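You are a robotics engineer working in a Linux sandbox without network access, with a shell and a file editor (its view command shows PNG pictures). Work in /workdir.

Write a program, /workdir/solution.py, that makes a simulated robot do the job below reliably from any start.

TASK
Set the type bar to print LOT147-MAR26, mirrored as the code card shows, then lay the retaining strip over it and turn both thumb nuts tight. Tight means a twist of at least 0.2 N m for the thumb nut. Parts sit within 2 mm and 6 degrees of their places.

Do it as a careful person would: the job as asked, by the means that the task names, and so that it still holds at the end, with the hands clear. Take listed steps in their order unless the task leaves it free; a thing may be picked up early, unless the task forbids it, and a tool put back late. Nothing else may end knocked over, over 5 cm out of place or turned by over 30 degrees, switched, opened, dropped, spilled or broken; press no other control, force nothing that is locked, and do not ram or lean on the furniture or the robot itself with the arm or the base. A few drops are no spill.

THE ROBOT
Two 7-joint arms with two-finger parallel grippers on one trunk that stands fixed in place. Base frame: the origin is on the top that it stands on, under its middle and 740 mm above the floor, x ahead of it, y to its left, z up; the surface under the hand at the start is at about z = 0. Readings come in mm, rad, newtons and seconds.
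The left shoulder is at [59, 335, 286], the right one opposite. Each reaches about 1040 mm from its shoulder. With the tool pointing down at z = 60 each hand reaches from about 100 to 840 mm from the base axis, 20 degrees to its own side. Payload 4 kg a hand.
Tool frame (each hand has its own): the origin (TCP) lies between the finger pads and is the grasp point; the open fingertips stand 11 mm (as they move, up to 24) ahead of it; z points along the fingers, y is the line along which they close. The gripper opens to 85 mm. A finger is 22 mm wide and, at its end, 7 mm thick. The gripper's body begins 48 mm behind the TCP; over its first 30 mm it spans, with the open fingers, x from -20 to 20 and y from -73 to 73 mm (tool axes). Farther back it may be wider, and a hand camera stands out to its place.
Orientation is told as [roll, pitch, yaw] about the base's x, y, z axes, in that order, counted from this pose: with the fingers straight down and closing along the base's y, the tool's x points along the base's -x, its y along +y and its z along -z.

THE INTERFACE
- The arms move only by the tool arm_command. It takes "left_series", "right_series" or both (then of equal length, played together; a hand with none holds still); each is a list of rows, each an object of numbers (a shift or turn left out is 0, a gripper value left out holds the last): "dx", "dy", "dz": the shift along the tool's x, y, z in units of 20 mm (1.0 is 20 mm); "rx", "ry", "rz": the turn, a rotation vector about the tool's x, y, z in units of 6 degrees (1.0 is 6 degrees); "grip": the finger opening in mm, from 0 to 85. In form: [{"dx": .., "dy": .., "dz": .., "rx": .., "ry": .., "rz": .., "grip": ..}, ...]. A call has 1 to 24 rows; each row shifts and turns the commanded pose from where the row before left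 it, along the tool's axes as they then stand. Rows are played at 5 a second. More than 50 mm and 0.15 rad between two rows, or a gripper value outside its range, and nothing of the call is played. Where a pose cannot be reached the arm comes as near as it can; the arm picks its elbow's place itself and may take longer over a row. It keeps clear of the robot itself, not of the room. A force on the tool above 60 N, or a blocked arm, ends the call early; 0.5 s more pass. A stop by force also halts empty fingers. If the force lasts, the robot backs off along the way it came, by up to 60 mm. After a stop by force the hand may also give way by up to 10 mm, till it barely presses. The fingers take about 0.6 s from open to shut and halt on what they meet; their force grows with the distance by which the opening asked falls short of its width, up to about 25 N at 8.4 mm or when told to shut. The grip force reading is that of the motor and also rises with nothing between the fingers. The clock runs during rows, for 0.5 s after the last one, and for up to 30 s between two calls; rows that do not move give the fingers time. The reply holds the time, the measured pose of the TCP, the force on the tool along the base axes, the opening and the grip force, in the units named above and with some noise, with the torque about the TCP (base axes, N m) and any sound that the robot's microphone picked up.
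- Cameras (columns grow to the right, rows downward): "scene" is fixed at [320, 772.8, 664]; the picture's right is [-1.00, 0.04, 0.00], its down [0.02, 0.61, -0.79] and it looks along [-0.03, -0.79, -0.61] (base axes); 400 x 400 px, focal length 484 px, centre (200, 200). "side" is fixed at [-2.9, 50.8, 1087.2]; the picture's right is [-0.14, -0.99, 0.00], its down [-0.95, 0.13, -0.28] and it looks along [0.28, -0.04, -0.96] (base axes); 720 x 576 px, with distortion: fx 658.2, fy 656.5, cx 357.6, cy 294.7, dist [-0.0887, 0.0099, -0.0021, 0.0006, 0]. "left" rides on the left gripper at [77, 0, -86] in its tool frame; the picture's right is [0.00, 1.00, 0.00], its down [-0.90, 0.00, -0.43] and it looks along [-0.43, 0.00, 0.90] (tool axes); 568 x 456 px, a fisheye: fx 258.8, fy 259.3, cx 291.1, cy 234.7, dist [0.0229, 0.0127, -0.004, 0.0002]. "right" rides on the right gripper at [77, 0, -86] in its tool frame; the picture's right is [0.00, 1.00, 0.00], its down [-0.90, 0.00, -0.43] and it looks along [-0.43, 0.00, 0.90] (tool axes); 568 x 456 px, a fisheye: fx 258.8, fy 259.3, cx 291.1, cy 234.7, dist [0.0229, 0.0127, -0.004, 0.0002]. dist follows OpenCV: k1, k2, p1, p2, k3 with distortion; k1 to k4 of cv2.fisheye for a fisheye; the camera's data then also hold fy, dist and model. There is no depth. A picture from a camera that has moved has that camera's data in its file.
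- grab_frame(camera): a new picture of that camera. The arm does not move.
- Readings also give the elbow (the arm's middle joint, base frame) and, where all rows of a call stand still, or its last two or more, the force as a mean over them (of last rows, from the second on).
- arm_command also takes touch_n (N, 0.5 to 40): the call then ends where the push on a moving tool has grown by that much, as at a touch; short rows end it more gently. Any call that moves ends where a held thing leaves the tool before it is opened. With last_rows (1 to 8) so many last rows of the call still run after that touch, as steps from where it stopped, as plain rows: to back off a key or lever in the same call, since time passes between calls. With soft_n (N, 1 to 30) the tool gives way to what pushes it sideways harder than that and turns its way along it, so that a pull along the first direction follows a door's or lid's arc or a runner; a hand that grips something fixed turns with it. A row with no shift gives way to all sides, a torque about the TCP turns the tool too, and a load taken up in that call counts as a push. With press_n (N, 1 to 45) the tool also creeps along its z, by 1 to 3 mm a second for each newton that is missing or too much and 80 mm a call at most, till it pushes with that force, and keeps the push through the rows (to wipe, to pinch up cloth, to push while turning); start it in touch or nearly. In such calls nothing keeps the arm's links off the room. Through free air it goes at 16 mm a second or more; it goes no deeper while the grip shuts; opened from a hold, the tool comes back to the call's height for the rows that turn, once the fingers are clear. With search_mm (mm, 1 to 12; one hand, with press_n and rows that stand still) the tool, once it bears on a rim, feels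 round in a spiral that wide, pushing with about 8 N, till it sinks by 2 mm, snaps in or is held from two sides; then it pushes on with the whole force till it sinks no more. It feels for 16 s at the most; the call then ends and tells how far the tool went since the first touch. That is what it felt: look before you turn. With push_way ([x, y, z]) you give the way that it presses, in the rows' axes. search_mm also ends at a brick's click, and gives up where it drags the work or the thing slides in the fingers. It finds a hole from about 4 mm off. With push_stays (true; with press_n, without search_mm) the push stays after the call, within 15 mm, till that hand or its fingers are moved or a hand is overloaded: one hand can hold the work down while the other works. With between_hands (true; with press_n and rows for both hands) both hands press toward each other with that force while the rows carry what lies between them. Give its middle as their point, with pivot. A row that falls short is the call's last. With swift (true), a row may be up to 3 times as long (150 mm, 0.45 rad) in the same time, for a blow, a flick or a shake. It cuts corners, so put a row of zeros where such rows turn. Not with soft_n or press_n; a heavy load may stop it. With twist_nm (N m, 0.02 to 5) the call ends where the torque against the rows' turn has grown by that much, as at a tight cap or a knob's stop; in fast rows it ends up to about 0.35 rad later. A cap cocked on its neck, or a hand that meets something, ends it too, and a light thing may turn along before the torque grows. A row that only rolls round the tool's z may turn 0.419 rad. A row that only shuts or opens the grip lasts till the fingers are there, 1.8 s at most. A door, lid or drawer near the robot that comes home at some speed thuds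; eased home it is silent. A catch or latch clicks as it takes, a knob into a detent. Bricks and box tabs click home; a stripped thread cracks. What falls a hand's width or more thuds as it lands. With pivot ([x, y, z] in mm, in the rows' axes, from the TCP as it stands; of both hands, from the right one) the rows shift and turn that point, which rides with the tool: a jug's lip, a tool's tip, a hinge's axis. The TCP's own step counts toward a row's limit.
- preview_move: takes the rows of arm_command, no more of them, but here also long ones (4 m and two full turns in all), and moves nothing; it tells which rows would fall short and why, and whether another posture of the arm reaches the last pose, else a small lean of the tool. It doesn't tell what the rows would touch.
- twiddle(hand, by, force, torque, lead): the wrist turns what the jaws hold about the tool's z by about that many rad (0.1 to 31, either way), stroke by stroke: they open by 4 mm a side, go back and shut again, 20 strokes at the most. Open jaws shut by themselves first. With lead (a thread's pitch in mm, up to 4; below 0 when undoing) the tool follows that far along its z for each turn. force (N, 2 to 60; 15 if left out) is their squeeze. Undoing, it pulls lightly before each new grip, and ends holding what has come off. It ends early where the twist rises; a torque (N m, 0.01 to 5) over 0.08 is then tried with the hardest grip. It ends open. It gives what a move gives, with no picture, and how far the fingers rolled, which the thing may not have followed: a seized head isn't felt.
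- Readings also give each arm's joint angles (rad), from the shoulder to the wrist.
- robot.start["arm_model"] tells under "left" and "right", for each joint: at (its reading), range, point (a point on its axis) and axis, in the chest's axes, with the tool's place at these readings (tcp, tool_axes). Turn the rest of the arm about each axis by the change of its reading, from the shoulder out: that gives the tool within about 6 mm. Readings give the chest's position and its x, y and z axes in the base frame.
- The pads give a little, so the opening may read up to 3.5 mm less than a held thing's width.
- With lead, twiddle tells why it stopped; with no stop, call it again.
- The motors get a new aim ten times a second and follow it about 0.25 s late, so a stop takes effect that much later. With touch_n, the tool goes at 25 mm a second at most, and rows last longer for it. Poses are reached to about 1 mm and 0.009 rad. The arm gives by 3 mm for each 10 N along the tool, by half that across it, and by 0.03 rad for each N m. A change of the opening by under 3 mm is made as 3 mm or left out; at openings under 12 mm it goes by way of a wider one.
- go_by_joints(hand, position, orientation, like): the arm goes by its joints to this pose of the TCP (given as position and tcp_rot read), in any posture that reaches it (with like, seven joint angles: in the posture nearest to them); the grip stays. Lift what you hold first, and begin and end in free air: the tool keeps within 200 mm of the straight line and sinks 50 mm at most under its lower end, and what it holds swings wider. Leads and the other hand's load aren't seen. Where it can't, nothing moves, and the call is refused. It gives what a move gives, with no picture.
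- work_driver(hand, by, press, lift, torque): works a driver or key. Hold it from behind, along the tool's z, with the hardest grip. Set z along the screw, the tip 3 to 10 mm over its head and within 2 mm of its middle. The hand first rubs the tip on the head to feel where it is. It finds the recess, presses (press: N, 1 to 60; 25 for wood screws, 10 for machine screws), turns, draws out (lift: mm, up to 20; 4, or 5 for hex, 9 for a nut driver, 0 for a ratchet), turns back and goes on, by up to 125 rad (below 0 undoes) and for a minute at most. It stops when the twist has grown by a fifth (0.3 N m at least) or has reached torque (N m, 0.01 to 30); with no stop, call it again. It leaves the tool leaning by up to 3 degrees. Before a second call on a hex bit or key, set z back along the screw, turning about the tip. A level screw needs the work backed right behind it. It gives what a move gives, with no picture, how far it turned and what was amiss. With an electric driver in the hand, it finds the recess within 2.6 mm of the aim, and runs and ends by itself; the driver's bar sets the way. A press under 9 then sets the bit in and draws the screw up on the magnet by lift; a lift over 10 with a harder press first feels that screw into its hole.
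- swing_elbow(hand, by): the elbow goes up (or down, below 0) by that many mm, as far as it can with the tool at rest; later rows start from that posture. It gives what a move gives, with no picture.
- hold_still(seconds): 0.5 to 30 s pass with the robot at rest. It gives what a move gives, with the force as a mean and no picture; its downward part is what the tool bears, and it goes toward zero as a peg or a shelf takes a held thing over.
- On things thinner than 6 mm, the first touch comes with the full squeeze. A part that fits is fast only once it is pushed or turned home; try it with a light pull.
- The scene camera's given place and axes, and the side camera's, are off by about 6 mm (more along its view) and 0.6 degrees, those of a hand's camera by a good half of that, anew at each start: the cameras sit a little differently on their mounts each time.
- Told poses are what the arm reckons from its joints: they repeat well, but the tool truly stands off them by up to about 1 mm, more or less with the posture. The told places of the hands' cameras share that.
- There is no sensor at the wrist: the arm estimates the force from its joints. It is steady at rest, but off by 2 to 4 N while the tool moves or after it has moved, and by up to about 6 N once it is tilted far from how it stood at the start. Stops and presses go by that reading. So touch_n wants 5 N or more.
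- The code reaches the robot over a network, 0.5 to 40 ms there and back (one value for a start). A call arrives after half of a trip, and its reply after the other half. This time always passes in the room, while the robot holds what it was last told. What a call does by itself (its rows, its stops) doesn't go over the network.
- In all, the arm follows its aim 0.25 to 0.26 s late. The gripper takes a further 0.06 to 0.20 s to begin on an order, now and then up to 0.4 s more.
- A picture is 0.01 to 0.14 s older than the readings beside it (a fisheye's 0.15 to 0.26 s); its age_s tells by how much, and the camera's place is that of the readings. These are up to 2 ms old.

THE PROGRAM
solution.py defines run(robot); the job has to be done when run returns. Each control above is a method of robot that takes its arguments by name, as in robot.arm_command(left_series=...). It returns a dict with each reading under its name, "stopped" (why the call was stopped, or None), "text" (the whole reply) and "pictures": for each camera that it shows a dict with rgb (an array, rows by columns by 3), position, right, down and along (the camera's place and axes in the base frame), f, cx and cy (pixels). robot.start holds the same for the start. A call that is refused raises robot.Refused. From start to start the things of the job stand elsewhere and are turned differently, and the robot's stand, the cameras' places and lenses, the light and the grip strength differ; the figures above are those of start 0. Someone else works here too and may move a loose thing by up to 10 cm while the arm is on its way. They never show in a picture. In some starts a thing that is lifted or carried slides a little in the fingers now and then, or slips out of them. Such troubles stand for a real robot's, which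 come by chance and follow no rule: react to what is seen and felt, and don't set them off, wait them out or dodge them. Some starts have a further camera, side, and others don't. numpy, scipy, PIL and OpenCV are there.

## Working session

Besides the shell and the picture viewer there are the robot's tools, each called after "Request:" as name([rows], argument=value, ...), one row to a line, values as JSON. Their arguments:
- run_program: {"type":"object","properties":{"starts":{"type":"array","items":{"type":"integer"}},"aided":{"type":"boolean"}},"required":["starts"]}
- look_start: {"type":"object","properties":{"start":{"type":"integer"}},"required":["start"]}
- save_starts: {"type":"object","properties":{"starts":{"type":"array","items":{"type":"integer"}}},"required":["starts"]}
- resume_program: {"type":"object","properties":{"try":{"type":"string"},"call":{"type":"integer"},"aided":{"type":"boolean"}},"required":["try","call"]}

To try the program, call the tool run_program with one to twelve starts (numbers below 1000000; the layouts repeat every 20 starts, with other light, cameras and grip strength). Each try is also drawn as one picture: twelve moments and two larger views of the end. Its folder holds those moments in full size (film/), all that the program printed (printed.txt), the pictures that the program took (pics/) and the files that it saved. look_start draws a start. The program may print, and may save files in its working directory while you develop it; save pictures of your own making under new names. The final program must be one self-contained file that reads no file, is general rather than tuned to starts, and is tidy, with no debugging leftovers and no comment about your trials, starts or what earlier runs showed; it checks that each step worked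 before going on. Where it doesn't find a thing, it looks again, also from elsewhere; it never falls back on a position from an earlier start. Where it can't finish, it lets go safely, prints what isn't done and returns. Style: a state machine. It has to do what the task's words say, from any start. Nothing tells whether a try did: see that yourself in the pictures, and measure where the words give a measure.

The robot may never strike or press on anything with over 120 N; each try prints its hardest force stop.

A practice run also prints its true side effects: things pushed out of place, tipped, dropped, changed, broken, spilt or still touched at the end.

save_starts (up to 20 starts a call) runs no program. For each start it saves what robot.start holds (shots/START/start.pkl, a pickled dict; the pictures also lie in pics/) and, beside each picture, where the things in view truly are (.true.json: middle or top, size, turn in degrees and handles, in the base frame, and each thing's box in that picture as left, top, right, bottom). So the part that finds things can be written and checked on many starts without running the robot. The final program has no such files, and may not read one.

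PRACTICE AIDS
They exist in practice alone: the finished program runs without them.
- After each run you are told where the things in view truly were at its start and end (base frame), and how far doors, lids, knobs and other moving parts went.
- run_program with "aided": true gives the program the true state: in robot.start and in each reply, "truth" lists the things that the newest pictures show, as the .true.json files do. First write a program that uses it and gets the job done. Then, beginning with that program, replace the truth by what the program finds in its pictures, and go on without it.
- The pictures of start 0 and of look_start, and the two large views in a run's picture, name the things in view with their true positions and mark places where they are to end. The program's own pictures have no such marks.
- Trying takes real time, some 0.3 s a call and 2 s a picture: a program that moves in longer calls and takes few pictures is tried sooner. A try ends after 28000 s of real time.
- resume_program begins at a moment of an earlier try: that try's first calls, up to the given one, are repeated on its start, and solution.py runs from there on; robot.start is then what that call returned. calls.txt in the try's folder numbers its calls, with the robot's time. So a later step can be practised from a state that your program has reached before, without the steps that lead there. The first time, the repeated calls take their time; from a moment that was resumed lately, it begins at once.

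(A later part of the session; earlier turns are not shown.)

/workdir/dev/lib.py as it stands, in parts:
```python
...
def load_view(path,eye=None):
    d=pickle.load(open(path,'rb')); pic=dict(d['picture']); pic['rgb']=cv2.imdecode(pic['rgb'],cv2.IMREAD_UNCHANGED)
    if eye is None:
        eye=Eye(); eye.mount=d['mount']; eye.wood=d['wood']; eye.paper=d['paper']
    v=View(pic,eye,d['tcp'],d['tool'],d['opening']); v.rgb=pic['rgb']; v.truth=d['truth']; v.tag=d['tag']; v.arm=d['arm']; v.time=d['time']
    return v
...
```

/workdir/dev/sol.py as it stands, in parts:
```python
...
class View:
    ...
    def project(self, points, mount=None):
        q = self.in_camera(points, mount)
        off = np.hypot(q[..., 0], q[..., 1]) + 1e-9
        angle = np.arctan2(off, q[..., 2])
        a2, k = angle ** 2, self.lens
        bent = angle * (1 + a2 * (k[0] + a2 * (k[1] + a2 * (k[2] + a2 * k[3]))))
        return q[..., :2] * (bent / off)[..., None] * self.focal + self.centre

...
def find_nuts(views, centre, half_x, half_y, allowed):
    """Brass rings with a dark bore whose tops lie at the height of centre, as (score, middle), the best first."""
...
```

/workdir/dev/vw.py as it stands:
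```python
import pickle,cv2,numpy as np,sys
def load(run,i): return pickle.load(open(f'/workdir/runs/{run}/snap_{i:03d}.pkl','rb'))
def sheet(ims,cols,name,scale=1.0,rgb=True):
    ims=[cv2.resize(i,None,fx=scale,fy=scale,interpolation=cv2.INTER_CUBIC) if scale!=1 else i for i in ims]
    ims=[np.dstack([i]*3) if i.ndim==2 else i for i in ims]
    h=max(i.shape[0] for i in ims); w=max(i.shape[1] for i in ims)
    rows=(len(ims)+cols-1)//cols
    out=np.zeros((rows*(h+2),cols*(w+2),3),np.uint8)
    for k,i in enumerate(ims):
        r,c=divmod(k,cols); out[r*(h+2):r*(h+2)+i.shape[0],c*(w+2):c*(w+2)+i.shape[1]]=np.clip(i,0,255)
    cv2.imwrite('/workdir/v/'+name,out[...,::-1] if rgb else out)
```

Request:
run_program(starts=[60,61,62,63], aided=true)

```text
start 60: the program ran to its end; ended at 1049 s after 487 calls; force stops 0; side effects: shed type stock3 was pushed out of place; picture: runs/020_start60/film.png
truly, at the start (base frame, mm): letter l slug middle [297.0, -284.0, 21.0], turned -86.0 degrees; letter o slug middle [239.0, -285.0, 21.0], turned -93.0 degrees; letter t slug middle [299.0, 251.0, 21.0], turned 84.0 degrees; figure one slug middle [351.0, 200.0, 21.0], turned -96.0 degrees; figure four slug middle [240.0, -373.0, 21.0], turned -91.0 degrees; figure seven slug middle [304.0, 295.0, 21.0], turned -101.0 degrees; dash slug middle [368.0, 331.0, 21.0], turned -92.0 degrees; letter m slug middle [356.0, 244.0, 21.0], turned -101.0 degrees; letter a slug middle [310.0, 339.0, 21.0], turned -94.0 degrees; letter r slug middle [296.0, -240.0, 21.0], turned 96.0 degrees; figure two slug middle [238.0, -241.0, 21.0], turned 94.0 degrees; figure six slug middle [362.0, 288.0, 21.0], turned -94.0 degrees; retaining strip middle [395.0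, 0.0, 16.0], turned -90.0 degrees; thumb nut middle [304.0, 24.0, 6.0], turned 51.0 degrees; thumb nut middle [473.0, -123.0, 6.0], turned -83.0 degrees; code card middle [604.0, 205.0, 133.0], turned -80.0 degrees
truly, at the end (base frame, mm): letter l slug middle [215.0, -94.0, 39.0], turned -90.0 degrees; letter o slug middle [215.0, -77.0, 39.0], turned -90.0 degrees; letter t slug middle [215.0, -59.0, 39.0], turned -90.0 degrees; figure one slug middle [343.0, 201.0, 21.0], turned -97.0 degrees; figure four slug middle [240.0, -373.0, 21.0], turned -91.0 degrees; figure seven slug middle [299.0, 296.0, 21.0], turned -101.0 degrees; dash slug middle [362.0, 332.0, 21.0], turned -93.0 degrees; letter m slug middle [350.0, 245.0, 21.0], turned -102.0 degrees; letter a slug middle [305.0, 340.0, 21.0], turned -94.0 degrees; letter r slug middle [296.0, -242.0, 21.0], turned 96.0 degrees; figure two slug middle [236.0, -242.0, 21.0], turned 96.0 degrees; figure six slug middle [356.0, 288.0, 21.0], turned -95.0 degrees; retaining strip middle [215.0, 0.0, 38.0], turned -90.0 degrees; thumb nut middle [304.0, 24.0, 6.0], turned 51.0 degrees; thumb nut middle [215.0, -124.0, 48.0], turned -118.0 degrees; four pack middle [571.0, -534.0, 51.0], turned -104.0 degrees
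dropped on purpose
the slug L is not in its place
dropped on purpose
the slug O is not in its place
a slug has fallen
the fingers touched something beside the fallen slug
a slug has fallen
dropped on purpose
the slug T is not in its place
a slug has fallen
dropped on purpose
the right thumb nut is not in its place
dropped on purpose
the right thumb nut is not in its place
Done: the type is set and clamped.

start 61: the program ran to its end; ended at 774 s after 433 calls; force stops 0; side effects: none; picture: runs/020_start61/film.png
truly, at the start (base frame, mm): letter l slug middle [305.0, -383.0, 21.0], turned -54.0 degrees; letter o slug middle [256.0, -415.0, 21.0], turned -61.0 degrees; letter t slug middle [316.0, 184.0, 21.0], turned 75.0 degrees; figure one slug middle [359.0, 126.0, 21.0], turned -105.0 degrees; figure four slug middle [305.0, -489.0, 21.0], turned -59.0 degrees; figure seven slug middle [328.0, 227.0, 21.0], turned -110.0 degrees; dash slug middle [396.0, 253.0, 21.0], turned -101.0 degrees; letter m slug middle [371.0, 168.0, 21.0], turned -110.0 degrees; letter a slug middle [340.0, 269.0, 21.0], turned -103.0 degrees; letter r slug middle [281.0, -347.0, 21.0], turned 128.0 degrees; figure two slug middle [232.0, -378.0, 21.0], turned 126.0 degrees; figure six slug middle [384.0, 210.0, 21.0], turned -103.0 degrees; retaining strip middle [445.0, -100.0, 16.0], turned -90.0 degrees; thumb nut middle [484.0, -277.0, 6.0], turned 149.0 degrees; thumb nut middle [378.0, -79.0, 6.0], turned -16.0 degrees; code card middle [616.0, 98.0, 133.0], turned -90.0 degrees
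truly, at the end (base frame, mm): letter l slug middle [265.0, -193.0, 39.0], turned -90.0 degrees; letter o slug middle [265.0, -177.0, 39.0], turned -90.0 degrees; letter t slug middle [265.0, -159.0, 39.0], turned -90.0 degrees; figure one slug middle [359.0, 126.0, 21.0], turned -105.0 degrees; figure four slug middle [305.0, -489.0, 21.0], turned -59.0 degrees; figure seven slug middle [328.0, 227.0, 21.0], turned -110.0 degrees; dash slug middle [396.0, 253.0, 21.0], turned -101.0 degrees; letter m slug middle [371.0, 168.0, 21.0], turned -110.0 degrees; letter a slug middle [340.0, 269.0, 21.0], turned -103.0 degrees; letter r slug middle [281.0, -347.0, 21.0], turned 128.0 degrees; figure two slug middle [232.0, -378.0, 21.0], turned 126.0 degrees; figure six slug middle [384.0, 210.0, 21.0], turned -103.0 degrees; retaining strip middle [265.0, -100.0, 38.0], turned -90.0 degrees; thumb nut middle [307.0, -220.0, 11.0], turned 90.0 degrees; thumb nut middle [378.0, -79.0, 6.0], turned -16.0 degrees; figure five slug middle [329.0, -420.0, 21.0], turned -61.0 degrees
dropped on purpose
the slug L is not in its place
dropped on purpose
the slug O is not in its place
a slug has fallen
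dropped on purpose
the slug T is not in its place
a slug has fallen
the right thumb nut has moved
the right thumb nut has moved
no hand can take the right thumb nut
dropped on purpose
the right thumb nut is not in its place
dropped on purpose
the left hand could not reach its aim
the left hand could not reach its aim
the left hand could not reach its aim
the left hand could not reach its aim
the left hand could not reach its aim
the left hand could not reach its aim
the left hand could not reach its aim
the left hand could not reach its aim
the left hand could not reach its aim
the left hand could not reach its aim
the left hand could not reach its aim
Not done: the right thumb nut is not in place

start 62: the program ran to its end; ended at 1011 s after 459 calls; force stops 0; side effects: none; picture: runs/020_start62/film.png
truly, at the start (base frame, mm): letter l slug middle [432.0, -302.0, 21.0], turned -91.0 degrees; letter o slug middle [374.0, -298.0, 21.0], turned -98.0 degrees; letter t slug middle [332.0, 203.0, 21.0], turned 89.0 degrees; figure one slug middle [388.0, 157.0, 21.0], turned -91.0 degrees; figure four slug middle [368.0, -386.0, 21.0], turned -96.0 degrees; figure seven slug middle [334.0, 247.0, 21.0], turned -96.0 degrees; dash slug middle [394.0, 289.0, 21.0], turned -87.0 degrees; letter m slug middle [390.0, 201.0, 21.0], turned -96.0 degrees; letter a slug middle [336.0, 291.0, 21.0], turned -89.0 degrees; letter r slug middle [434.0, -258.0, 21.0], turned 91.0 degrees; figure two slug middle [377.0, -254.0, 21.0], turned 89.0 degrees; figure six slug middle [392.0, 245.0, 21.0], turned -89.0 degrees; retaining strip middle [445.0, -50.0, 16.0], turned -90.0 degrees; thumb nut middle [185.0, -247.0, 6.0], turned -26.0 degrees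; thumb nut middle [250.0, -268.0, 6.0], turned 138.0 degrees; type leaflet middle [618.0, -304.0, 133.0], turned -98.0 degrees
truly, at the end (base frame, mm): letter l slug middle [265.0, -144.0, 39.0], turned -90.0 degrees; letter o slug middle [265.0, -127.0, 39.0], turned -89.0 degrees; letter t slug middle [310.0, 167.0, 15.0], turned 6.0 degrees; figure one slug middle [388.0, 157.0, 21.0], turned -91.0 degrees; figure four slug middle [368.0, -386.0, 21.0], turned -96.0 degrees; figure seven slug middle [334.0, 247.0, 21.0], turned -96.0 degrees; dash slug middle [394.0, 289.0, 21.0], turned -87.0 degrees; letter m slug middle [390.0, 201.0, 21.0], turned -96.0 degrees; letter a slug middle [336.0, 291.0, 21.0], turned -89.0 degrees; letter r slug middle [434.0, -258.0, 21.0], turned 91.0 degrees; figure two slug middle [376.0, -254.0, 21.0], turned 89.0 degrees; figure six slug middle [392.0, 245.0, 21.0], turned -89.0 degrees; retaining strip middle [445.0, -50.0, 16.0], turned -90.0 degrees; thumb nut middle [185.0, -247.0, 6.0], turned -26.0 degrees; thumb nut middle [250.0, -268.0, 6.0], turned 138.0 degrees; figure five slug middle [429.0, -345.0, 21.0], turned -98.0 degrees
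dropped on purpose
the slug L is not in its place
a slug has fallen
the slug L has shifted in the fingers
dropped on purpose
the slug O is not in its place
dropped on purpose
the slug T is not in its place
a slug has fallen
the fingers touched something beside the fallen slug
a slug has fallen
the fingers touched something beside the fallen slug
a slug has fallen
no hand can take the fallen slug
a slug has fallen
no hand can take the fallen slug
the slug T is not in sight
a slug has fallen
no hand can take the fallen slug
a slug has fallen
no hand can take the fallen slug
the slug T is not in sight
the slug T is not in sight
a slug has fallen
no hand can take the fallen slug
Not done: the slug T is not in place, the retaining strip is not in place, the right thumb nut is not in place

start 63: the program ran to its end; ended at 752 s after 331 calls; force stops 0; side effects: none; picture: runs/020_start63/film.png
truly, at the start (base frame, mm): letter l slug middle [287.0, -282.0, 21.0], turned -69.0 degrees; letter o slug middle [232.0, -300.0, 21.0], turned -76.0 degrees; letter t slug middle [345.0, 187.0, 21.0], turned 115.0 degrees; figure one slug middle [416.0, 171.0, 21.0], turned -65.0 degrees; figure four slug middle [259.0, -384.0, 21.0], turned -74.0 degrees; figure seven slug middle [327.0, 228.0, 21.0], turned -70.0 degrees; dash slug middle [363.0, 291.0, 21.0], turned -61.0 degrees; letter m slug middle [398.0, 211.0, 21.0], turned -70.0 degrees; letter a slug middle [310.0, 268.0, 21.0], turned -63.0 degrees; letter r slug middle [273.0, -240.0, 21.0], turned 113.0 degrees; figure two slug middle [218.0, -258.0, 21.0], turned 111.0 degrees; figure six slug middle [381.0, 251.0, 21.0], turned -63.0 degrees; retaining strip middle [395.0, -50.0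, 16.0], turned -90.0 degrees; thumb nut middle [150.0, 48.0, 6.0], turned 151.0 degrees; thumb nut middle [293.0, -76.0, 6.0], turned -159.0 degrees; type leaflet middle [560.0, -271.0, 133.0], turned -92.0 degrees
truly, at the end (base frame, mm): letter l slug middle [278.0, -236.0, 11.0], turned 141.0 degrees; letter o slug middle [232.0, -300.0, 21.0], turned -76.0 degrees; letter t slug middle [345.0, 187.0, 21.0], turned 115.0 degrees; figure one slug middle [416.0, 171.0, 21.0], turned -65.0 degrees; figure four slug middle [259.0, -383.0, 21.0], turned -74.0 degrees; figure seven slug middle [327.0, 228.0, 21.0], turned -70.0 degrees; dash slug middle [363.0, 291.0, 21.0], turned -61.0 degrees; letter m slug middle [398.0, 211.0, 21.0], turned -70.0 degrees; letter a slug middle [310.0, 268.0, 21.0], turned -63.0 degrees; letter r slug middle [288.0, -271.0, 11.0], turned -63.0 degrees; figure two slug middle [218.0, -258.0, 21.0], turned 111.0 degrees; figure six slug middle [381.0, 251.0, 21.0], turned -63.0 degrees; retaining strip middle [395.0, -50.0, 16.0], turned -90.0 degrees; thumb nut middle [150.0, 48.0, 6.0], turned 151.0 degrees; thumb nut middle [293.0, -76.0, 6.0], turned -159.0 degrees; figure five slug middle [301.0, -323.0, 21.0], turned -76.0 degrees
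dropped on purpose
the slug L is not in its place
a slug has fallen
the fingers touched something beside the fallen slug
a slug has fallen
the fingers touched something beside the fallen slug
a slug has fallen
the fingers touched something beside the fallen slug
a slug has fallen
the fingers touched something beside the fallen slug
a slug has fallen
no hand can take the fallen slug
a slug has fallen
no hand can take the fallen slug
a slug has fallen
no hand can take the fallen slug
a slug has fallen
no hand can take the fallen slug
a slug has fallen
no hand can take the fallen slug
a slug has fallen
no hand can take the fallen slug
a slug has fallen
no hand can take the fallen slug
a slug has fallen
Not done: the slug L is not in place, the slug O is not in place, the slug T is not in place, the retaining strip is not in place, the right thumb nut is not in place
```

```bash
cd /workdir; grep -v "strip \[\|calibrate\|search:\|recover\|sits \|in hand\|carry:\|put_in\|TOUCH  $" runs/020_start60/log.txt | cut -c1-250 | head -90
```

```text
grab keys ['stopped', 'text', 'taken', 'truth', 'pictures']
35 v16 t110 c1 l find_part:slug L [296.1, -283.9, 4.0]@273.7 true [([297.0, -284.0, 21.0], -86.0, 0)]
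41 v18 t116 c0 l pick_up:slug L [295.9, -280.9, 43.9]@93.7 final True w 18.1
   DROP at [255.1, -185.3, 96.6]@91.8
51 v19 t124 c0 l check_seat:slug L [296.1, -283.9, 4.0]@273.7 true [([264.0, -226.0, 21.0], -82.0, 0)]
70 v27 t175 c2 l find_part:slug L [264.4, -225.3, 4.0]@277.4 true [([264.0, -226.0, 21.0], -82.0, 0)]
76 v29 t181 c0 l pick_up:slug L [264.4, -225.3, 43.8]@7.4 final False w 14.0
80 v29 t187 c0 l set_down:slug L 
84 v29 t201 c1 r find_part:slug L [314.0, -152.3, -0.0]@269.4 true [([315.0, -151.0, 17.0], -90.0, 0)]
90 v31 t207 c0 r pick_up:slug L [314.0, -149.3, 39.9]@269.4 final True w 18.1
      call 100 arm_command r [214.5, -91.9, 61.7] F [0.5, -1.0, 0.4] w 18.1 stopped in row 2 (right hand): it sank and bears again, or is held from two sides; the commanded pose is now the measured one {'the right tool went since the first touch': [0
102 v33 t219 c0 r check_seat:slug L [214.3, -94.3, 22.0]@-90.1 true [([215.0, -94.0, 39.0], -90.0, 0)]
104 v34 t232 c1 l find_part:slug O [237.8, -284.6, 4.0]@-93.4 true [([239.0, -285.0, 21.0], -93.0, 0)]
110 v36 t238 c0 l pick_up:slug O [238.0, -281.6, 43.9]@86.6 final True w 18.1
   DROP at [226.1, -177.5, 97.0]@88.3
120 v37 t246 c0 l check_seat:slug O [237.8, -284.6, 4.0]@-93.4 true [([268.0, -185.0, 7.0], -94.0, 90)]
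      silhouette 1241 0.63 1 [267.3, -187.1, 0.0]@90.0
      silhouette 1271 0.64 1 [267.3, -186.1, 0.0]@85.0
141 v46 t291 c8 r examine:slug O (90.0, 0.0) [267.3, -186.1, 0.0]@85.0 [270.3, -200.1, 110.0]@270.0 q [0.826, 0.232, 0.328, 2.421, -0.157, 0.506, 1.203] true [('letter o slug', [268.0, -185.0, 7.0], -94.0, 90)]
145 v48 t305 c0 r pick_up:fallen slug [267.7, -181.1, 28.2]@265.0t-15 final False w 24.0
149 v48 t315 c0 r set_down:fallen slug (90.0, 0.0) [344.8, -180.7, 0.0]@-90.1 [344.8, -185.7, 58.5]@89.9t-15 q [0.878, 0.635, 0.913, 2.37, -1.239, 0.801, -0.546] true []
      call 156 arm_command r [344.8, -203.3, 41.8] F [0.3, 0.0, 0.4] w 30.8   ('q', [-1.196, 1.511, -1.162, 2.262, 0.852, 0.482, 1.159], [205.9, -724.0, 316.9])
      call 157 arm_command r [344.8, -202.9, 31.9] F [-0.5, 1.1, -1.1] w 30.8 stopped in row 4 (right hand): TOUCH  ('q', [-1.189, 1.525, -1.138, 2.257, 0.869, 0.469, 1.166], [208.0, -722.9, 311.2])
   !! Trouble('the fingers touched something beside the fallen slug')
154 v48 t325 c0 r turn_over:fallen slug (90.0, 0.0) [344.8, -180.7, 0.0]@-90.1 [344.8, -203.6, 31.9]@269.9t56 q [-1.189, 1.525, -1.138, 2.257, 0.869, 0.469, 1.166] true []
      call 158 arm_command r [345.4, -203.2, 31.8] F [-0.1, 0.3, -0.7] w 38.9   ('q', [-1.187, 1.531, -1.145, 2.248, 0.862, 0.485, 1.175], [209.1, -723.0, 307.9])
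      call 159 arm_command r [345.2, -202.9, 100.4] F [-0.1, 0.3, -1.2] w 38.9   ('q', [-1.215, 1.415, -1.323, 2.279, 0.721, 0.56, 1.121], [194.8, -722.2, 357.0])
      silhouette 435 0.23 1 [567.6, -554.4, 0.0]@150.0
      silhouette 459 0.24 1 [571.6, -553.4, 0.0]@355.0
177 v56 t371 c8 r examine:slug O 
      silhouette 1451 0.78 1 [345.4, -180.9, 0.0]@270.0
      silhouette 1453 0.77 1 [345.4, -181.9, 0.0]@270.0
181 v58 t383 c8 r examine:slug O (90.0, 0.0) [345.4, -181.9, 0.0]@270.0 [348.4, -200.9, 110.0]@270.0 q [-0.384, 0.646, -1.14, 2.187, 0.817, 0.836, 0.288] true [('letter o slug', [346.0, -181.0, 7.0], 91.0, 90)]
185 v60 t398 c0 r pick_up:fallen slug [345.4, -181.9, 26.2]@270.0 final False w 24.0
189 v60 t406 c0 r set_down:fallen slug (90.0, 0.0) [344.8, -180.7, 0.0]@-180.1 [344.8, -180.7, 56.2]@179.9 q [0.086, 0.565, -0.527, 2.238, 0.623, 0.478, -1.107] true [('letter o slug', [346.0, -181.0, 7.0], 91.0, 90)]
193 v60 t423 c0 l turn_over:fallen slug (0.0,) [344.8, -180.7, 0.0]@-180.1 [321.9, -180.6, 72.3]@179.9t56 q [1.768, 1.014, 0.347, 1.625, 1.005, 0.848, -2.396] true [('letter o slug', [346.0, -181.0, 7.0], 91.0, 90)]
      call 201 arm_command l [362.5, -181.3, 41.0] F [0.9, 1.2, -1.3] w 18.1 stopped in row 8 (left hand): TOUCH  ('q', [0.702, 1.323, -0.466, 0.628, -0.01, 1.607, -0.911], [375.0, 71.9, 392.1])
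      call 202 arm_command l [362.4, -181.2, 40.8] F [0.8, 1.0, -2.2] w 28.1   ('q', [0.702, 1.323, -0.466, 0.628, -0.01, 1.607, -0.911], [375.0, 71.9, 392.1])
199 v60 t431 c0 l set_down:fallen slug (0.0,) [344.8, -180.7, 0.0]@-180.1 [362.1, -180.7, 71.0]@179.9t-34 q [0.702, 1.281, -0.469, 0.625, -0.021, 1.649, -0.929] true [('letter o slug', [346.0, -181.0, 7.0], 91.0, 90)]
218 v66 t477 c1 r find_part:slug O [345.8, -181.8, 0.0]@-179.7 true [([346.0, -181.0, 17.0], 180.0, 0)]
222 v68 t484 c0 r pick_up:slug O [348.8, -181.8, 39.9]@180.3 final True w 18.1
233 v70 t496 c0 r check_seat:slug O [214.9, -76.9, 22.0]@-90.1 true [([215.0, -77.0, 39.0], -91.0, 0)]
235 v71 t507 c2 l find_part:slug T [298.7, 251.3, 4.0]@83.1 true [([299.0, 251.0, 21.0], 84.0, 0)]
240 v73 t513 c0 l pick_up:slug T [298.3, 248.3, 43.9]@263.1 final True w 18.1
   DROP at [278.3, 175.6, 92.3]@221.9
250 v74 t524 c0 l check_seat:slug T [298.7, 251.3, 4.0]@83.1 true [([232.0, 187.0, 7.0], 171.0, 90)]
      silhouette 1229 0.67 2 [232.0, 186.6, 0.0]@165.0
      silhouette 1261 0.62 1 [232.0, 186.6, 0.0]@170.0
276 v85 t578 c7 l examine:slug T (90.0, 0.0) [232.0, 186.6, 0.0]@170.0 [299.0, 303.6, 110.0]@90.0 q [-0.716, 0.414, -1.038, 2.405, 0.642, 0.618, 0.742] true [('letter t slug', [232.0, 187.0, 7.0], 171.0, 90)]
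280 v87 t593 c0 l pick_up:fallen slug [231.1, 181.9, 27.4]@80.0t-15 final False w 32.1
285 v87 t601 c0 l set_down:fallen slug (90.0, 0.0) [315.3, 89.4, 0.0]@-90.1 [320.1, 89.4, 62.7]@179.9t-15 q [0.29, 0.691, -0.473, 1.929, 0.182, 0.796, -0.834] true []
      call 293 arm_command r [314.3, 67.1, 24.5] F [0.5, -1.0, -1.7] w 31.3   ('q', [-0.113, 1.318, -0.84, 2.318, 0.326, -0.534, 1.178], [463.0, -383.9, 395.1])
      call 294 arm_command r [314.3, 67.1, 24.5] F [0.5, -1.0, -1.7] w 18.1   ('q', [-0.113, 1.318, -0.84, 2.318, 0.326, -0.534, 1.178], [463.1, -383.9, 396.1])
289 v87 t615 c0 r turn_over:fallen slug (0.0,) [315.3, 89.4, 0.0]@-90.1 [315.2, 66.5, 72.3]@269.9t56 q [-0.14, 1.183, -0.918, 2.351, 0.276, -0.471, 1.11] true []
      call 297 arm_command r [315.0, 107.5, 38.5] F [0.0, -0.1, 1.6] w 18.1 stopped in row 8 (right hand): TOUCH  ('q', [1.23, 1.173, 0.155, 0.913, 0.096, 1.606, 0.419], [194.9, 34.1, 448.0])
295 v87 t624 c0 r set_down:fallen slug (0.0,) [315.3, 89.4, 0.0]@-90.1 [315.3, 106.6, 68.5]@269.9t-34 q [1.229, 1.129, 0.154, 0.909, 0.103, 1.651, 0.426] true []
316 v94 t675 c2 l find_part:slug T [314.0, 90.9, 0.0]@91.0 true [([314.0, 91.0, 17.0], 90.0, 0)]
320 v96 t681 c0 l pick_up:slug T [314.1, 87.9, 39.9]@271.0 final True w 18.1
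      call 331 arm_command l [214.6, -55.5, 62.0] F [0.8, 0.1, 1.8] w 18.1 stopped in row 2 (left hand): it sank and bears again, or is held from two sides; the commanded pose is now the measured one {'the left tool went since the first touch': [0.5,
333 v98 t697 c0 l check_seat:slug T [214.1, -58.9, 22.0]@-90.0 true [([215.0, -59.0, 39.0], -90.0, 0)]
      unevenness 0.015
      unevenness 0.012
352 v104 t733 c1 r find_part:right thumb nut [472.6, -123.2, 0.0]@-90.1 true [([304.0, 24.0, 6.0], 51.0, 0), ([473.0, -123.0, 6.0], -83.0, 0)]
357 v106 t744 c1 r pick_up:right thumb nut [472.6, -123.2, 26.6]@329.9 final True w 25.7
   DROP at [366.0, -123.6, 82.0]@319.6
368 v107 t753 c0 r check_seat:right thumb nut [472.6, -123.2, 0.0]@-90.1 true [([304.0, 24.0, 6.0], 51.0, 0), ([414.0, -123.0, 6.0], -97.0, 0)]
      unevenness 0.011
      unevenness 0.007
381 v113 t780 c1 l find_part:right thumb nut [413.9, -123.4, 0.0]@-90.1 true [([304.0, 24.0, 6.0], 51.0, 0), ([414.0, -123.0, 6.0], -97.0, 0)]
385 v115 t786 c0 l pick_up:right thumb nut [413.9, -123.4, 26.6]@119.9 final True w 25.7
   DROP at [309.7, -123.4, 91.4]@122.5
395 v116 t795 c0 l check_seat:right thumb nut [413.9, -123.4, 0.0]@-90.1 true [([304.0, 24.0, 6.0], 51.0, 0), ([348.0, -117.0, 6.0], -85.0, 0)]
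      unevenness 0.007
      unevenness 0.018
408 v122 t822 c1 r find_part:right thumb nut [347.5, -117.9, 0.0]@-90.1 true [([304.0, 24.0, 6.0], 51.0, 0), ([348.0, -117.0, 6.0], -85.0, 0)]
412 v124 t829 c1 r pick_up:right thumb nut [347.5, -117.9, 26.6]@299.9 final True w 25.9
421 v126 t952 c0 r run_down:right thumb nut 
      call 456 arm_command r [214.7, -124.2, 69.0] F [-0.9, -0.9, -0.8] w 25.7 stopped in row 2 (right hand): the torque grew by the amount asked; the commanded pose is now the measured one  
      call 461 arm_command r [214.8, -124.3, 69.0] F [-1.4, 0.7, 0.1] w 25.7 stopped in row 2 (right hand): the torque grew by the amount asked; the commanded pose is now the measured one  
      call 466 arm_command r [214.8, -124.3, 69.0] F [-0.1, -0.5, 0.1] w 25.7 stopped in row 2 (right hand): the torque grew by the amount asked; the commanded pose is now the measured one  
      call 471 arm_command r [214.9, -124.5, 69.0] F [0.0, -0.9, 2.4] w 25.7 stopped in row 2 (right hand): the torque grew by the amount asked; the commanded pose is now the measured one  
      call 476 arm_command r [214.8, -124.3, 68.8] F [-1.1, -1.0, 2.4] w 25.7 stopped in row 2 (right hand): the torque grew by the amount asked; the commanded pose is now the measured one  
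      call 481 arm_command r [215.0, -124.7, 69.0] F [-0.6, -0.1, 0.3] w 25.7 stopped in row 2 (right hand): the torque grew by the amount asked; the commanded pose is now the measured one  
454 v126 t1044 c0 r tighten:right thumb nut XXXXXX true [([304.0, 24.0, 6.0], 51.0, 0), ([215.0, -124.0, 48.0], -118.0, 0)]
486 v127 t1049 c0 r finish: 
```

View /workdir/runs/020_start60/film.png

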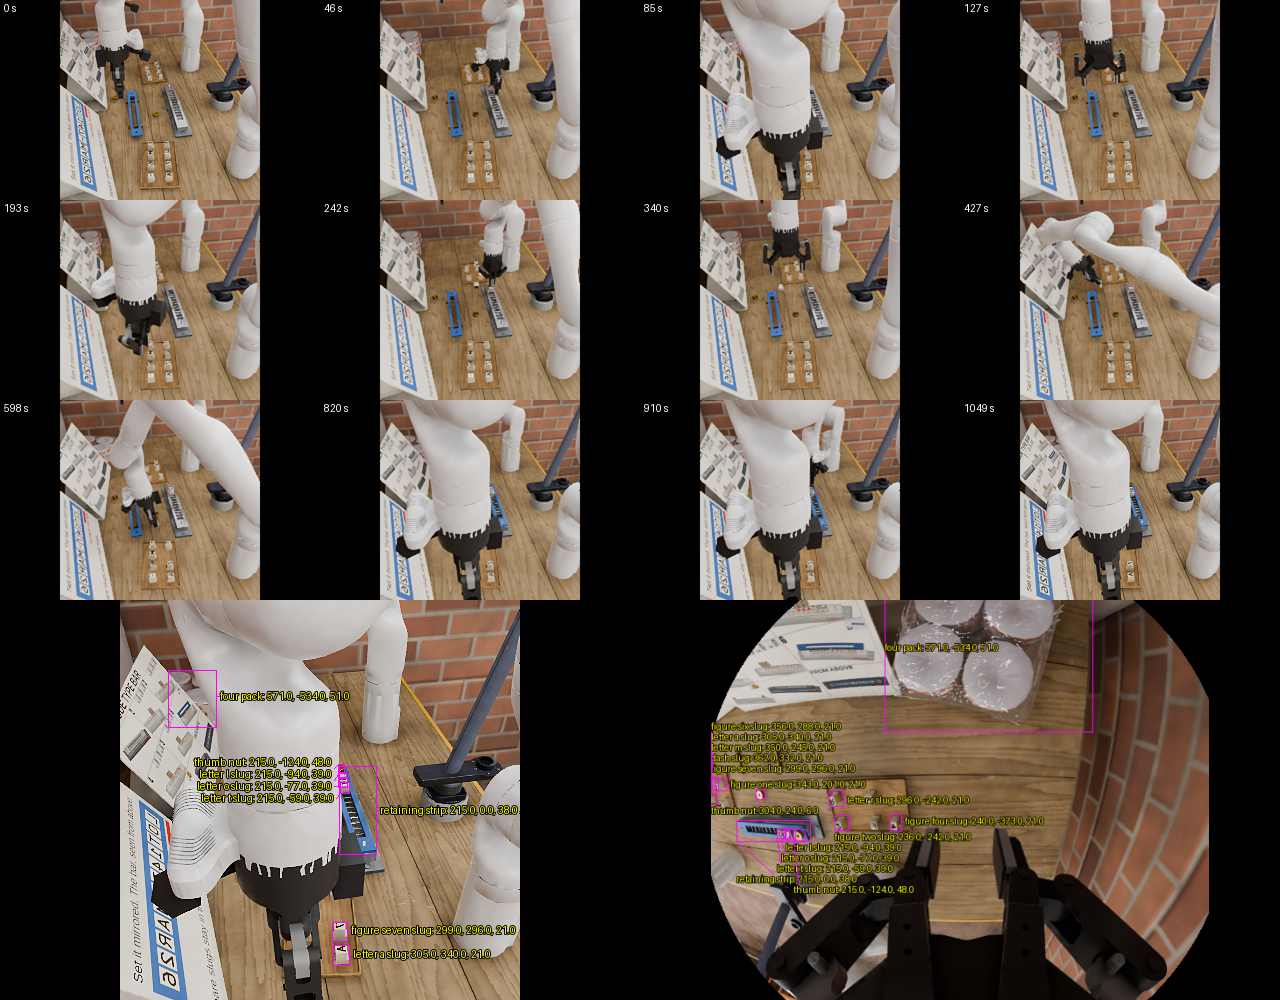

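```bash
cd /workdir; f(){ grep -v "strip \[\|calibrate\|search:\|recover\|sits \|in hand\|carry:\|put_in\|TOUCH  $\|check_seat\|grab keys" runs/$1/log.txt | sed 's/stopped in row//; s/the commanded pose is now the measured one//' | cut -c1-270; }; f 020_start61 | sed -n '8,64p'
```

```text
99 v35 t216 c0 r set_down:slug O 
103 v35 t222 c1 r find_part:slug O [336.7, -279.8, 0.0]@-89.8 true [([336.0, -280.0, 17.0], -90.0, 0)]
107 v37 t229 c0 r pick_up:slug O [336.7, -276.8, 39.9]@270.2 final True w 17.9
   DROP at [279.9, -193.2, 102.3]@270.2
      silhouette 1607 0.86 1 [380.8, -169.1, 0.0]@255.0
      silhouette 1676 0.88 1 [380.8, -169.1, 0.0]@250.0
137 v47 t278 c9 r examine:slug O (90.0, 0.0) [380.8, -169.1, 0.0]@250.0 [379.8, -179.1, 110.0]@270.0 q [0.927, 0.456, 0.653, 2.115, -0.428, 0.7, 1.583] true [('letter o slug', [380.0, -170.0, 7.0], 70.0, 90)]
141 v49 t293 c0 r pick_up:fallen slug [380.8, -169.1, 26.2]@250.0 final False w 23.9
145 v49 t299 c0 r set_down:fallen slug (90.0, 0.0) [365.7, -159.4, 0.0]@-89.8 [365.7, -159.4, 59.3]@270.2 q [0.888, 0.562, 0.525, 2.175, -0.559, 0.534, 1.634] true [('letter o slug', [380.0, -170.0, 7.0], 70.0, 90)]
      call 150 arm_command r [365.4, -182.0, 41.8] F [-2.9, -0.4, 0.8] w 30.8   ('q', [-0.66, 1.028, -0.426, 2.232, -1.051, 0.623, 3.002], [340.0, -555.0, 506.1])
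      call 151 arm_command r [366.3, -182.4, 24.3] F [-3.2, 0.7, 2.0] w 30.8   ('q', [-0.735, 1.119, -0.524, 2.213, -0.962, 0.513, 2.944], [335.8, -586.9, 471.8])
      call 152 arm_command r [366.3, -182.5, 24.3] F [-3.0, 0.6, 2.0] w 17.9   ('q', [-0.735, 1.119, -0.524, 2.213, -0.962, 0.513, 2.944], [335.8, -586.9, 471.8])
149 v49 t306 c0 r turn_over:fallen slug (0.0,) [365.7, -159.4, 0.0]@-89.8 [365.7, -182.3, 72.3]@270.2t56 q [-0.791, 1.0, -0.618, 2.244, -0.85, 0.541, 2.745] true [('letter o slug', [380.0, -170.0, 7.0], 70.0, 90)]
153 v49 t315 c0 r set_down:fallen slug (0.0,) [365.7, -159.4, 0.0]@-89.8 [365.6, -142.1, 69.1]@270.2t-34 q [1.127, 0.805, 0.405, 1.775, 0.145, 1.038, 0.698] true [('letter o slug', [380.0, -170.0, 7.0], 70.0, 90)]
173 v56 t358 c2 r find_part:slug O [366.5, -159.7, 0.0]@-88.9 true [([366.0, -160.0, 17.0], -89.0, 0)]
177 v58 t364 c0 r pick_up:slug O [366.4, -156.7, 39.9]@271.1 final True w 17.9
190 v61 t384 c2 l find_part:slug T [315.8, 184.6, 4.0]@74.4 true [([316.0, 184.0, 21.0], 75.0, 0)]
195 v63 t390 c0 l pick_up:slug T [315.0, 181.7, 43.9]@254.4 final True w 17.9
   DROP at [302.6, 97.0, 92.4]@213.3
      silhouette 1180 0.77 2 [271.4, 87.8, 0.0]@240.0
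      silhouette 1172 0.77 2 [271.4, 87.8, 0.0]@240.0
227 v73 t451 c7 l examine:slug T (97.76516601842533, 0.0) [271.4, 87.8, 0.0]@240.0 [274.4, 205.8, 110.0]@90.0 q [0.777, 0.232, 0.3, 2.421, -0.136, 0.501, 1.208] true [('letter t slug', [271.0, 87.0, 11.0], 149.0, 99)]
231 v75 t466 c0 l pick_up:fallen slug [271.4, 87.8, 26.3]@60.0 final False w 14.1
235 v75 t474 c0 l set_down:fallen slug (97.76516601842533, 0.0) [365.7, -159.4, 0.0]@-89.8 [365.7, -159.4, 55.8]@90.2 q [1.152, 0.888, 0.267, 1.337, -0.253, 0.948, 0.738] true []
      call 242 arm_command r [366.1, -178.9, 52.0] F [-0.7, 1.9, 1.7] w 27.4   ('q', [-0.565, 0.962, -0.311, 2.246, -1.134, 0.724, 3.056], [346.8, -518.9, 527.8])
      call 243 arm_command r [366.1, -178.8, 23.4] F [0.5, 1.3, 0.8] w 27.4   ('q', [-0.651, 1.082, -0.424, 2.224, -1.089, 0.588, 3.06], [350.9, -559.0, 486.2])
      call 244 arm_command r [366.1, -178.8, 23.4] F [0.6, 1.3, 0.9] w 14.1   ('q', [-0.651, 1.082, -0.422, 2.224, -1.091, 0.588, 3.06], [350.9, -559.0, 486.2])
239 v75 t490 c0 r turn_over:fallen slug (0.0,) [365.7, -159.4, 0.0]@-89.8 [365.7, -178.0, 72.2]@270.2t56 q [-0.719, 0.965, -0.534, 2.253, -0.963, 0.592, 2.848] true []
245 v75 t498 c0 r set_down:fallen slug (0.0,) [365.7, -159.4, 0.0]@-89.8 [365.6, -144.0, 62.8]@270.2t-42 q [1.204, 0.916, 0.48, 1.693, 0.126, 1.143, 0.702] true []
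265 v82 t542 c2 r find_part:slug T [366.4, -158.9, 0.0]@181.4 true [([366.0, -159.0, 17.0], -180.0, 0)]
269 v84 t548 c0 r pick_up:slug T [369.4, -158.8, 39.9]@181.4 final True w 17.9
      call 279 arm_command r [266.0, -156.0, 62.3] F [-0.5, -2.5, 3.8] w 17.9  2 (right hand): it sank and bears again, or is held from two sides;  {'the right tool went since the first touch': [-0.1, 0.3, -10.7]} 
      unevenness 0.015
      unevenness 0.013
300 v92 t590 c2 r find_part:right thumb nut [484.9, -276.8, 0.0]@-89.8 true [([484.0, -277.0, 6.0], 149.0, 0), ([378.0, -79.0, 6.0], -16.0, 0)]
304 v94 t598 c1 r pick_up:right thumb nut [484.9, -271.5, 28.6]@270.2t-15 final False w 25.5
308 v94 t605 c0 r set_down:right thumb nut 
312 v94 t616 c1 l find_part:right thumb nut [454.4, -249.2, 0.0]@-89.8 true [([374.0, -228.0, 6.0], 112.0, 0), ([378.0, -79.0, 6.0], -16.0, 0)]
317 v96 t619 c0 l find_part:right thumb nut [461.9, -189.2, 0.0]@-89.8 true [([374.0, -228.0, 6.0], 112.0, 0), ([378.0, -79.0, 6.0], -16.0, 0)]
   !! Trouble('no hand can take the right thumb nut')
319 v97 t619 c0 l find_part:right thumb nut [461.9, -189.2, 0.0]@-89.8 true [([374.0, -228.0, 6.0], 112.0, 0), ([378.0, -79.0, 6.0], -16.0, 0)]
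      unevenness 0.006
      unevenness 0.006
330 v101 t654 c1 l find_part:right thumb nut [374.1, -228.0, 0.0]@-89.8 true [([374.0, -228.0, 6.0], 112.0, 0), ([378.0, -79.0, 6.0], -16.0, 0)]
335 v103 t662 c1 l pick_up:right thumb nut [374.1, -228.0, 26.6]@120.2 final True w 25.5
   DROP at [273.3, -223.9, 92.4]@124.5
      unevenness 0.011
      unevenness 0.007
358 v110 t706 c1 l find_part:right thumb nut [336.4, -217.9, 0.0]@-89.8 true [([336.0, -218.0, 6.0], 105.0, 0), ([378.0, -79.0, 6.0], -16.0, 0)]
364 v112 t713 c0 l pick_up:right thumb nut [336.4, -217.9, 26.6]@150.2 final True w 25.8
   DROP at [272.1, -223.0, 92.3]@127.4
      call 377 arm_command l [247.8, -235.6, 140.7] F [-0.8, 0.3, -0.9] w 32.7  {'left hand out of reach, approached as far as the arm can': 'row 1 (row 1: the arm would meet the other arm; short by 4.0 mm and 0.0 rad)'} 
   !! Trouble('the left hand could not reach its aim')
      call 382 arm_command l [247.3, -235.5, 140.5] F [0.9, -0.6, 0.2] w 32.7  {'left hand out of reach, approached as far as the arm can': 'row 1 (row 1: the arm would meet the other arm; short by 4.0 mm and 0.0 rad)'} 
   !! Trouble('the left hand could not reach its aim')
      call 387 arm_command l [247.4, -235.7, 141.1] F [1.3, 1.3, -1.2] w 32.7  {'left hand out of reach, approached as far as the arm can': 'row 1 (row 1: the arm would meet the other arm; short by 4.0 mm and 0.0 rad)'} 
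   !! Trouble('the left hand could not reach its aim')
```

```bash
cd /workdir; f(){ grep -v "strip \[\|calibrate\|search:\|recover\|sits \|in hand\|carry:\|put_in\|check_seat\|grab keys" runs/$1/log.txt | sed 's/stopped in row//; s/the commanded pose is now the measured one//; s/ q \[[^]]*\]//' | cut -c1-230; }; f 020_start62 | grep -A22 "DROP at" | sed -n '4,14p;40,62p'; echo; f 020_start63 | sed -n 4,30p
cd dev; cat > t32.py <<'EOF'
from lib import *
last={}
for f in sorted(glob.glob('/workdir/runs/020_start60/view_*.pkl')):
    d=pickle.load(open(f,'rb'))
    for t in d['truth'] or []:
        if any(k in t['name'] for k in('three','five','letter f','figure one')):
            c=np.array(t['centre'])
            if t['name'] in last and np.abs(c-last[t['name']]).max()>2: print(f[-12:],d['tag'],t['name'],last[t['name']],c,t.get('tilt'))
            last[t['name']]=c
V=[load_view(f'/workdir/runs/020_start61/view_{i:03d}.pkl') for i in (94,95,96)]
ims=[]
for v in V:
    im=v.rgb.copy()
    for s,p in find_nuts([v],np.array([400,-228,12.]),120,120,lambda p:p[...,0]>0):
        print(v.tag,round(s,2),p); cv2.circle(im,tuple(np.int32(v.project(p))),18,(255,0,0),1)
    ims.append(im)
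sheet(ims,3,'a.png')
EOF
python t32.py
```

```text
69 v28 t159 c9 r examine:slug L (90.0, 0.0) [367.7, -211.0, 0.0]@0.0 [366.7, -222.0, 110.0]@270.0 true [('letter l slug', [369.0, -210.0, 7.0], 2.0, 90)]
73 v30 t174 c0 r pick_up:fallen slug [367.7, -211.0, 25.4]@270.0 final False w 34.1
      call 79 arm_command r [365.8, -80.0, 25.9] F [-1.1, -1.3, 1.7] w 34.1  7 (right hand): TOUCH  
77 v30 t182 c0 r set_down:fallen slug (90.0, 0.0) [365.1, -80.6, 0.0]@-90.0 [365.1, -80.6, 55.9]@180.0 true []
81 v30 t191 c0 r turn_over:fallen slug (0.0,) [365.1, -80.6, 0.0]@-90.0 [365.1, -103.5, 72.3]@270.0t56 true []
      call 87 arm_command r [365.8, -63.5, 40.6] F [-0.8, 0.1, 1.0] w 18.0  7 (right hand): TOUCH  ('q', [1.478, 1.131, 0.967, 1.55, 2.717, -1.25, -2.049], [104.1, 50.8, 460.0])
85 v30 t200 c0 r set_down:fallen slug (0.0,) [365.1, -80.6, 0.0]@-90.0 [365.1, -63.3, 70.6]@270.0t-34 true []
      call 95 go_by_joints r [390.7, -520.8, 328.9] F [-0.2, -2.6, -1.3] w 85.1   
106 v37 t258 c2 r find_part:slug L [365.3, -82.1, 0.0]@90.3 true [([366.0, -81.0, 17.0], 90.0, 0)]
110 v39 t264 c0 r pick_up:slug L [365.3, -85.1, 39.9]@270.3 final True w 18.0
   !! Trouble('the slug L has shifted in the fingers')
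   !! Trouble('the fingers touched something beside the fallen slug')
260 v86 t546 c0 l pick_up:fallen slug 
      call 280 arm_command r [227.7, -620.1, 125.6] F [-0.7, -3.1, -1.1] w 60.5   ('q', [-0.661, 0.36, 0.499, 2.152, -0.274, 0.686, 2.915], [174.9, -428.0, 679.2])
      silhouette -1180 -1.00 0 [538.0, 518.0, 0.0]@0.0
      silhouette -1095 -0.82 0 [548.0, 508.0, 4.0]@150.0
290 v96 t616 c7 l examine:slug T 
      silhouette -1189 -0.93 3 [219.0, -517.9, 4.0]@90.0
      silhouette -957 -0.71 3 [223.0, -507.9, 4.0]@85.0
294 v98 t631 c7 r examine:slug T 
      silhouette 989 0.79 3 [310.9, 166.3, 0.0]@90.0
      silhouette 1033 0.83 3 [310.9, 166.3, 0.0]@95.0
299 v100 t646 c8 l examine:slug T (180.0, 97.76516601842533, 0.0) [310.9, 166.3, 0.0]@95.0 [311.9, 284.3, 110.0]@90.0 true [('letter t slug', [310.0, 167.0, 15.0], 6.0, 99)]

      silhouette 1496 0.79 1 [288.2, -271.1, 0.0]@300.0
      silhouette 1539 0.81 1 [288.2, -270.1, 0.0]@300.0
72 v28 t172 c9 r examine:slug L (90.0, 0.0) [288.2, -270.1, 0.0]@300.0 [285.2, -268.1, 110.0]@270.0 true [('letter r slug', [288.0, -271.0, 11.0], -63.0, 90)]
      call 78 arm_command r [291.0, -274.0, 35.3] F [-0.2, -1.3, 3.0] w 37.1  4 (right hand): TOUCH  
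   !! Trouble('the fingers touched something beside the fallen slug')
76 v30 t186 c0 r pick_up:fallen slug 
      silhouette 1488 0.79 1 [288.3, -270.4, 0.0]@300.0
      silhouette 1522 0.81 1 [287.3, -269.4, 0.0]@295.0
96 v37 t228 c8 r examine:slug L (90.0, 0.0) [287.3, -269.4, 0.0]@295.0 [286.3, -271.4, 110.0]@270.0 true [('letter r slug', [288.0, -271.0, 11.0], -63.0, 90)]
      call 102 arm_command r [291.9, -267.9, 41.8] F [0.7, -1.0, 3.7] w 47.4  3 (right hand): TOUCH  
   !! Trouble('the fingers touched something beside the fallen slug')
100 v39 t240 c0 r pick_up:fallen slug 
      silhouette 1484 0.79 1 [288.3, -271.7, 0.0]@300.0
      silhouette 1531 0.80 1 [287.3, -269.7, 0.0]@300.0
120 v46 t283 c8 r examine:slug L (90.0, 0.0) [287.3, -269.7, 0.0]@300.0 [286.3, -269.7, 110.0]@270.0 true [('letter r slug', [288.0, -271.0, 11.0], -63.0, 90)]
      call 126 arm_command r [292.1, -267.3, 41.7] F [0.7, -0.9, 2.2] w 47.7  3 (right hand): TOUCH  
   !! Trouble('the fingers touched something beside the fallen slug')
124 v48 t296 c0 r pick_up:fallen slug 
      silhouette 1551 0.82 1 [287.9, -271.3, 0.0]@300.0
      silhouette 1583 0.83 1 [287.9, -270.3, 0.0]@300.0
144 v55 t339 c8 r examine:slug L (90.0, 0.0) [287.9, -270.3, 0.0]@300.0 [284.9, -267.3, 110.0]@270.0 true [('letter r slug', [288.0, -271.0, 11.0], -63.0, 90)]
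      call 150 arm_command r [290.8, -274.4, 35.2] F [1.8, -0.2, 2.1] w 37.1  4 (right hand): TOUCH  
   !! Trouble('the fingers touched something beside the fallen slug')
148 v57 t351 c0 r pick_up:fallen slug 
      silhouette 1496 0.79 1 [288.0, -271.5, 0.0]@300.0
      silhouette 1518 0.80 1 [288.0, -270.5, 0.0]@300.0
168 v64 t394 c8 r examine:slug L (90.0, 0.0) [288.0, -270.5, 0.0]@300.0 [286.0, -271.5, 110.0]@270.0 true [('letter r slug', [288.0, -271.0, 11.0], -63.0, 90)]
view_087.pkl survey:fallen slug figure one slug [351. 200.  21.] [343. 201.  21.] 0
view_089.pkl survey:fallen slug figure three slug [294. 208.  21.] [286. 209.  21.] 0
find_part:right thumb nut 2.14 [ 454. -249.   12.]
find_part:right thumb nut 0.41 [ 460. -189.   12.]
find_part:right thumb nut 0.39 [ 430.  -187.5   12. ]
find_part:right thumb nut 0.34 [ 314.5 -322.5   12. ]
find_part:right thumb nut 0.33 [ 304. -261.   12.]
find_part:right thumb nut 0.26 [ 280.  -319.5   12. ]
find_part:right thumb nut 0.46 [ 442.  -190.5   12. ]
find_part:right thumb nut 0.38 [ 308.5 -313.5   12. ]
find_part:right thumb nut 0.34 [ 280. -321.   12.]
find_part:right thumb nut 0.32 [ 328.  -343.5   12. ]
find_part:right thumb nut 1.61 [ 374.5 -228.    12. ]
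find_part:right thumb nut 0.42 [ 461.5 -189.    12. ]
find_part:right thumb nut 0.42 [ 430. -189.   12.]
find_part:right thumb nut 0.38 [ 304. -261.   12.]
find_part:right thumb nut 0.36 [ 307. -312.   12.]
find_part:right thumb nut 0.27 [ 280.  -319.5   12. ]
find_part:right thumb nut 0.23 [ 295. -348.   12.]
```

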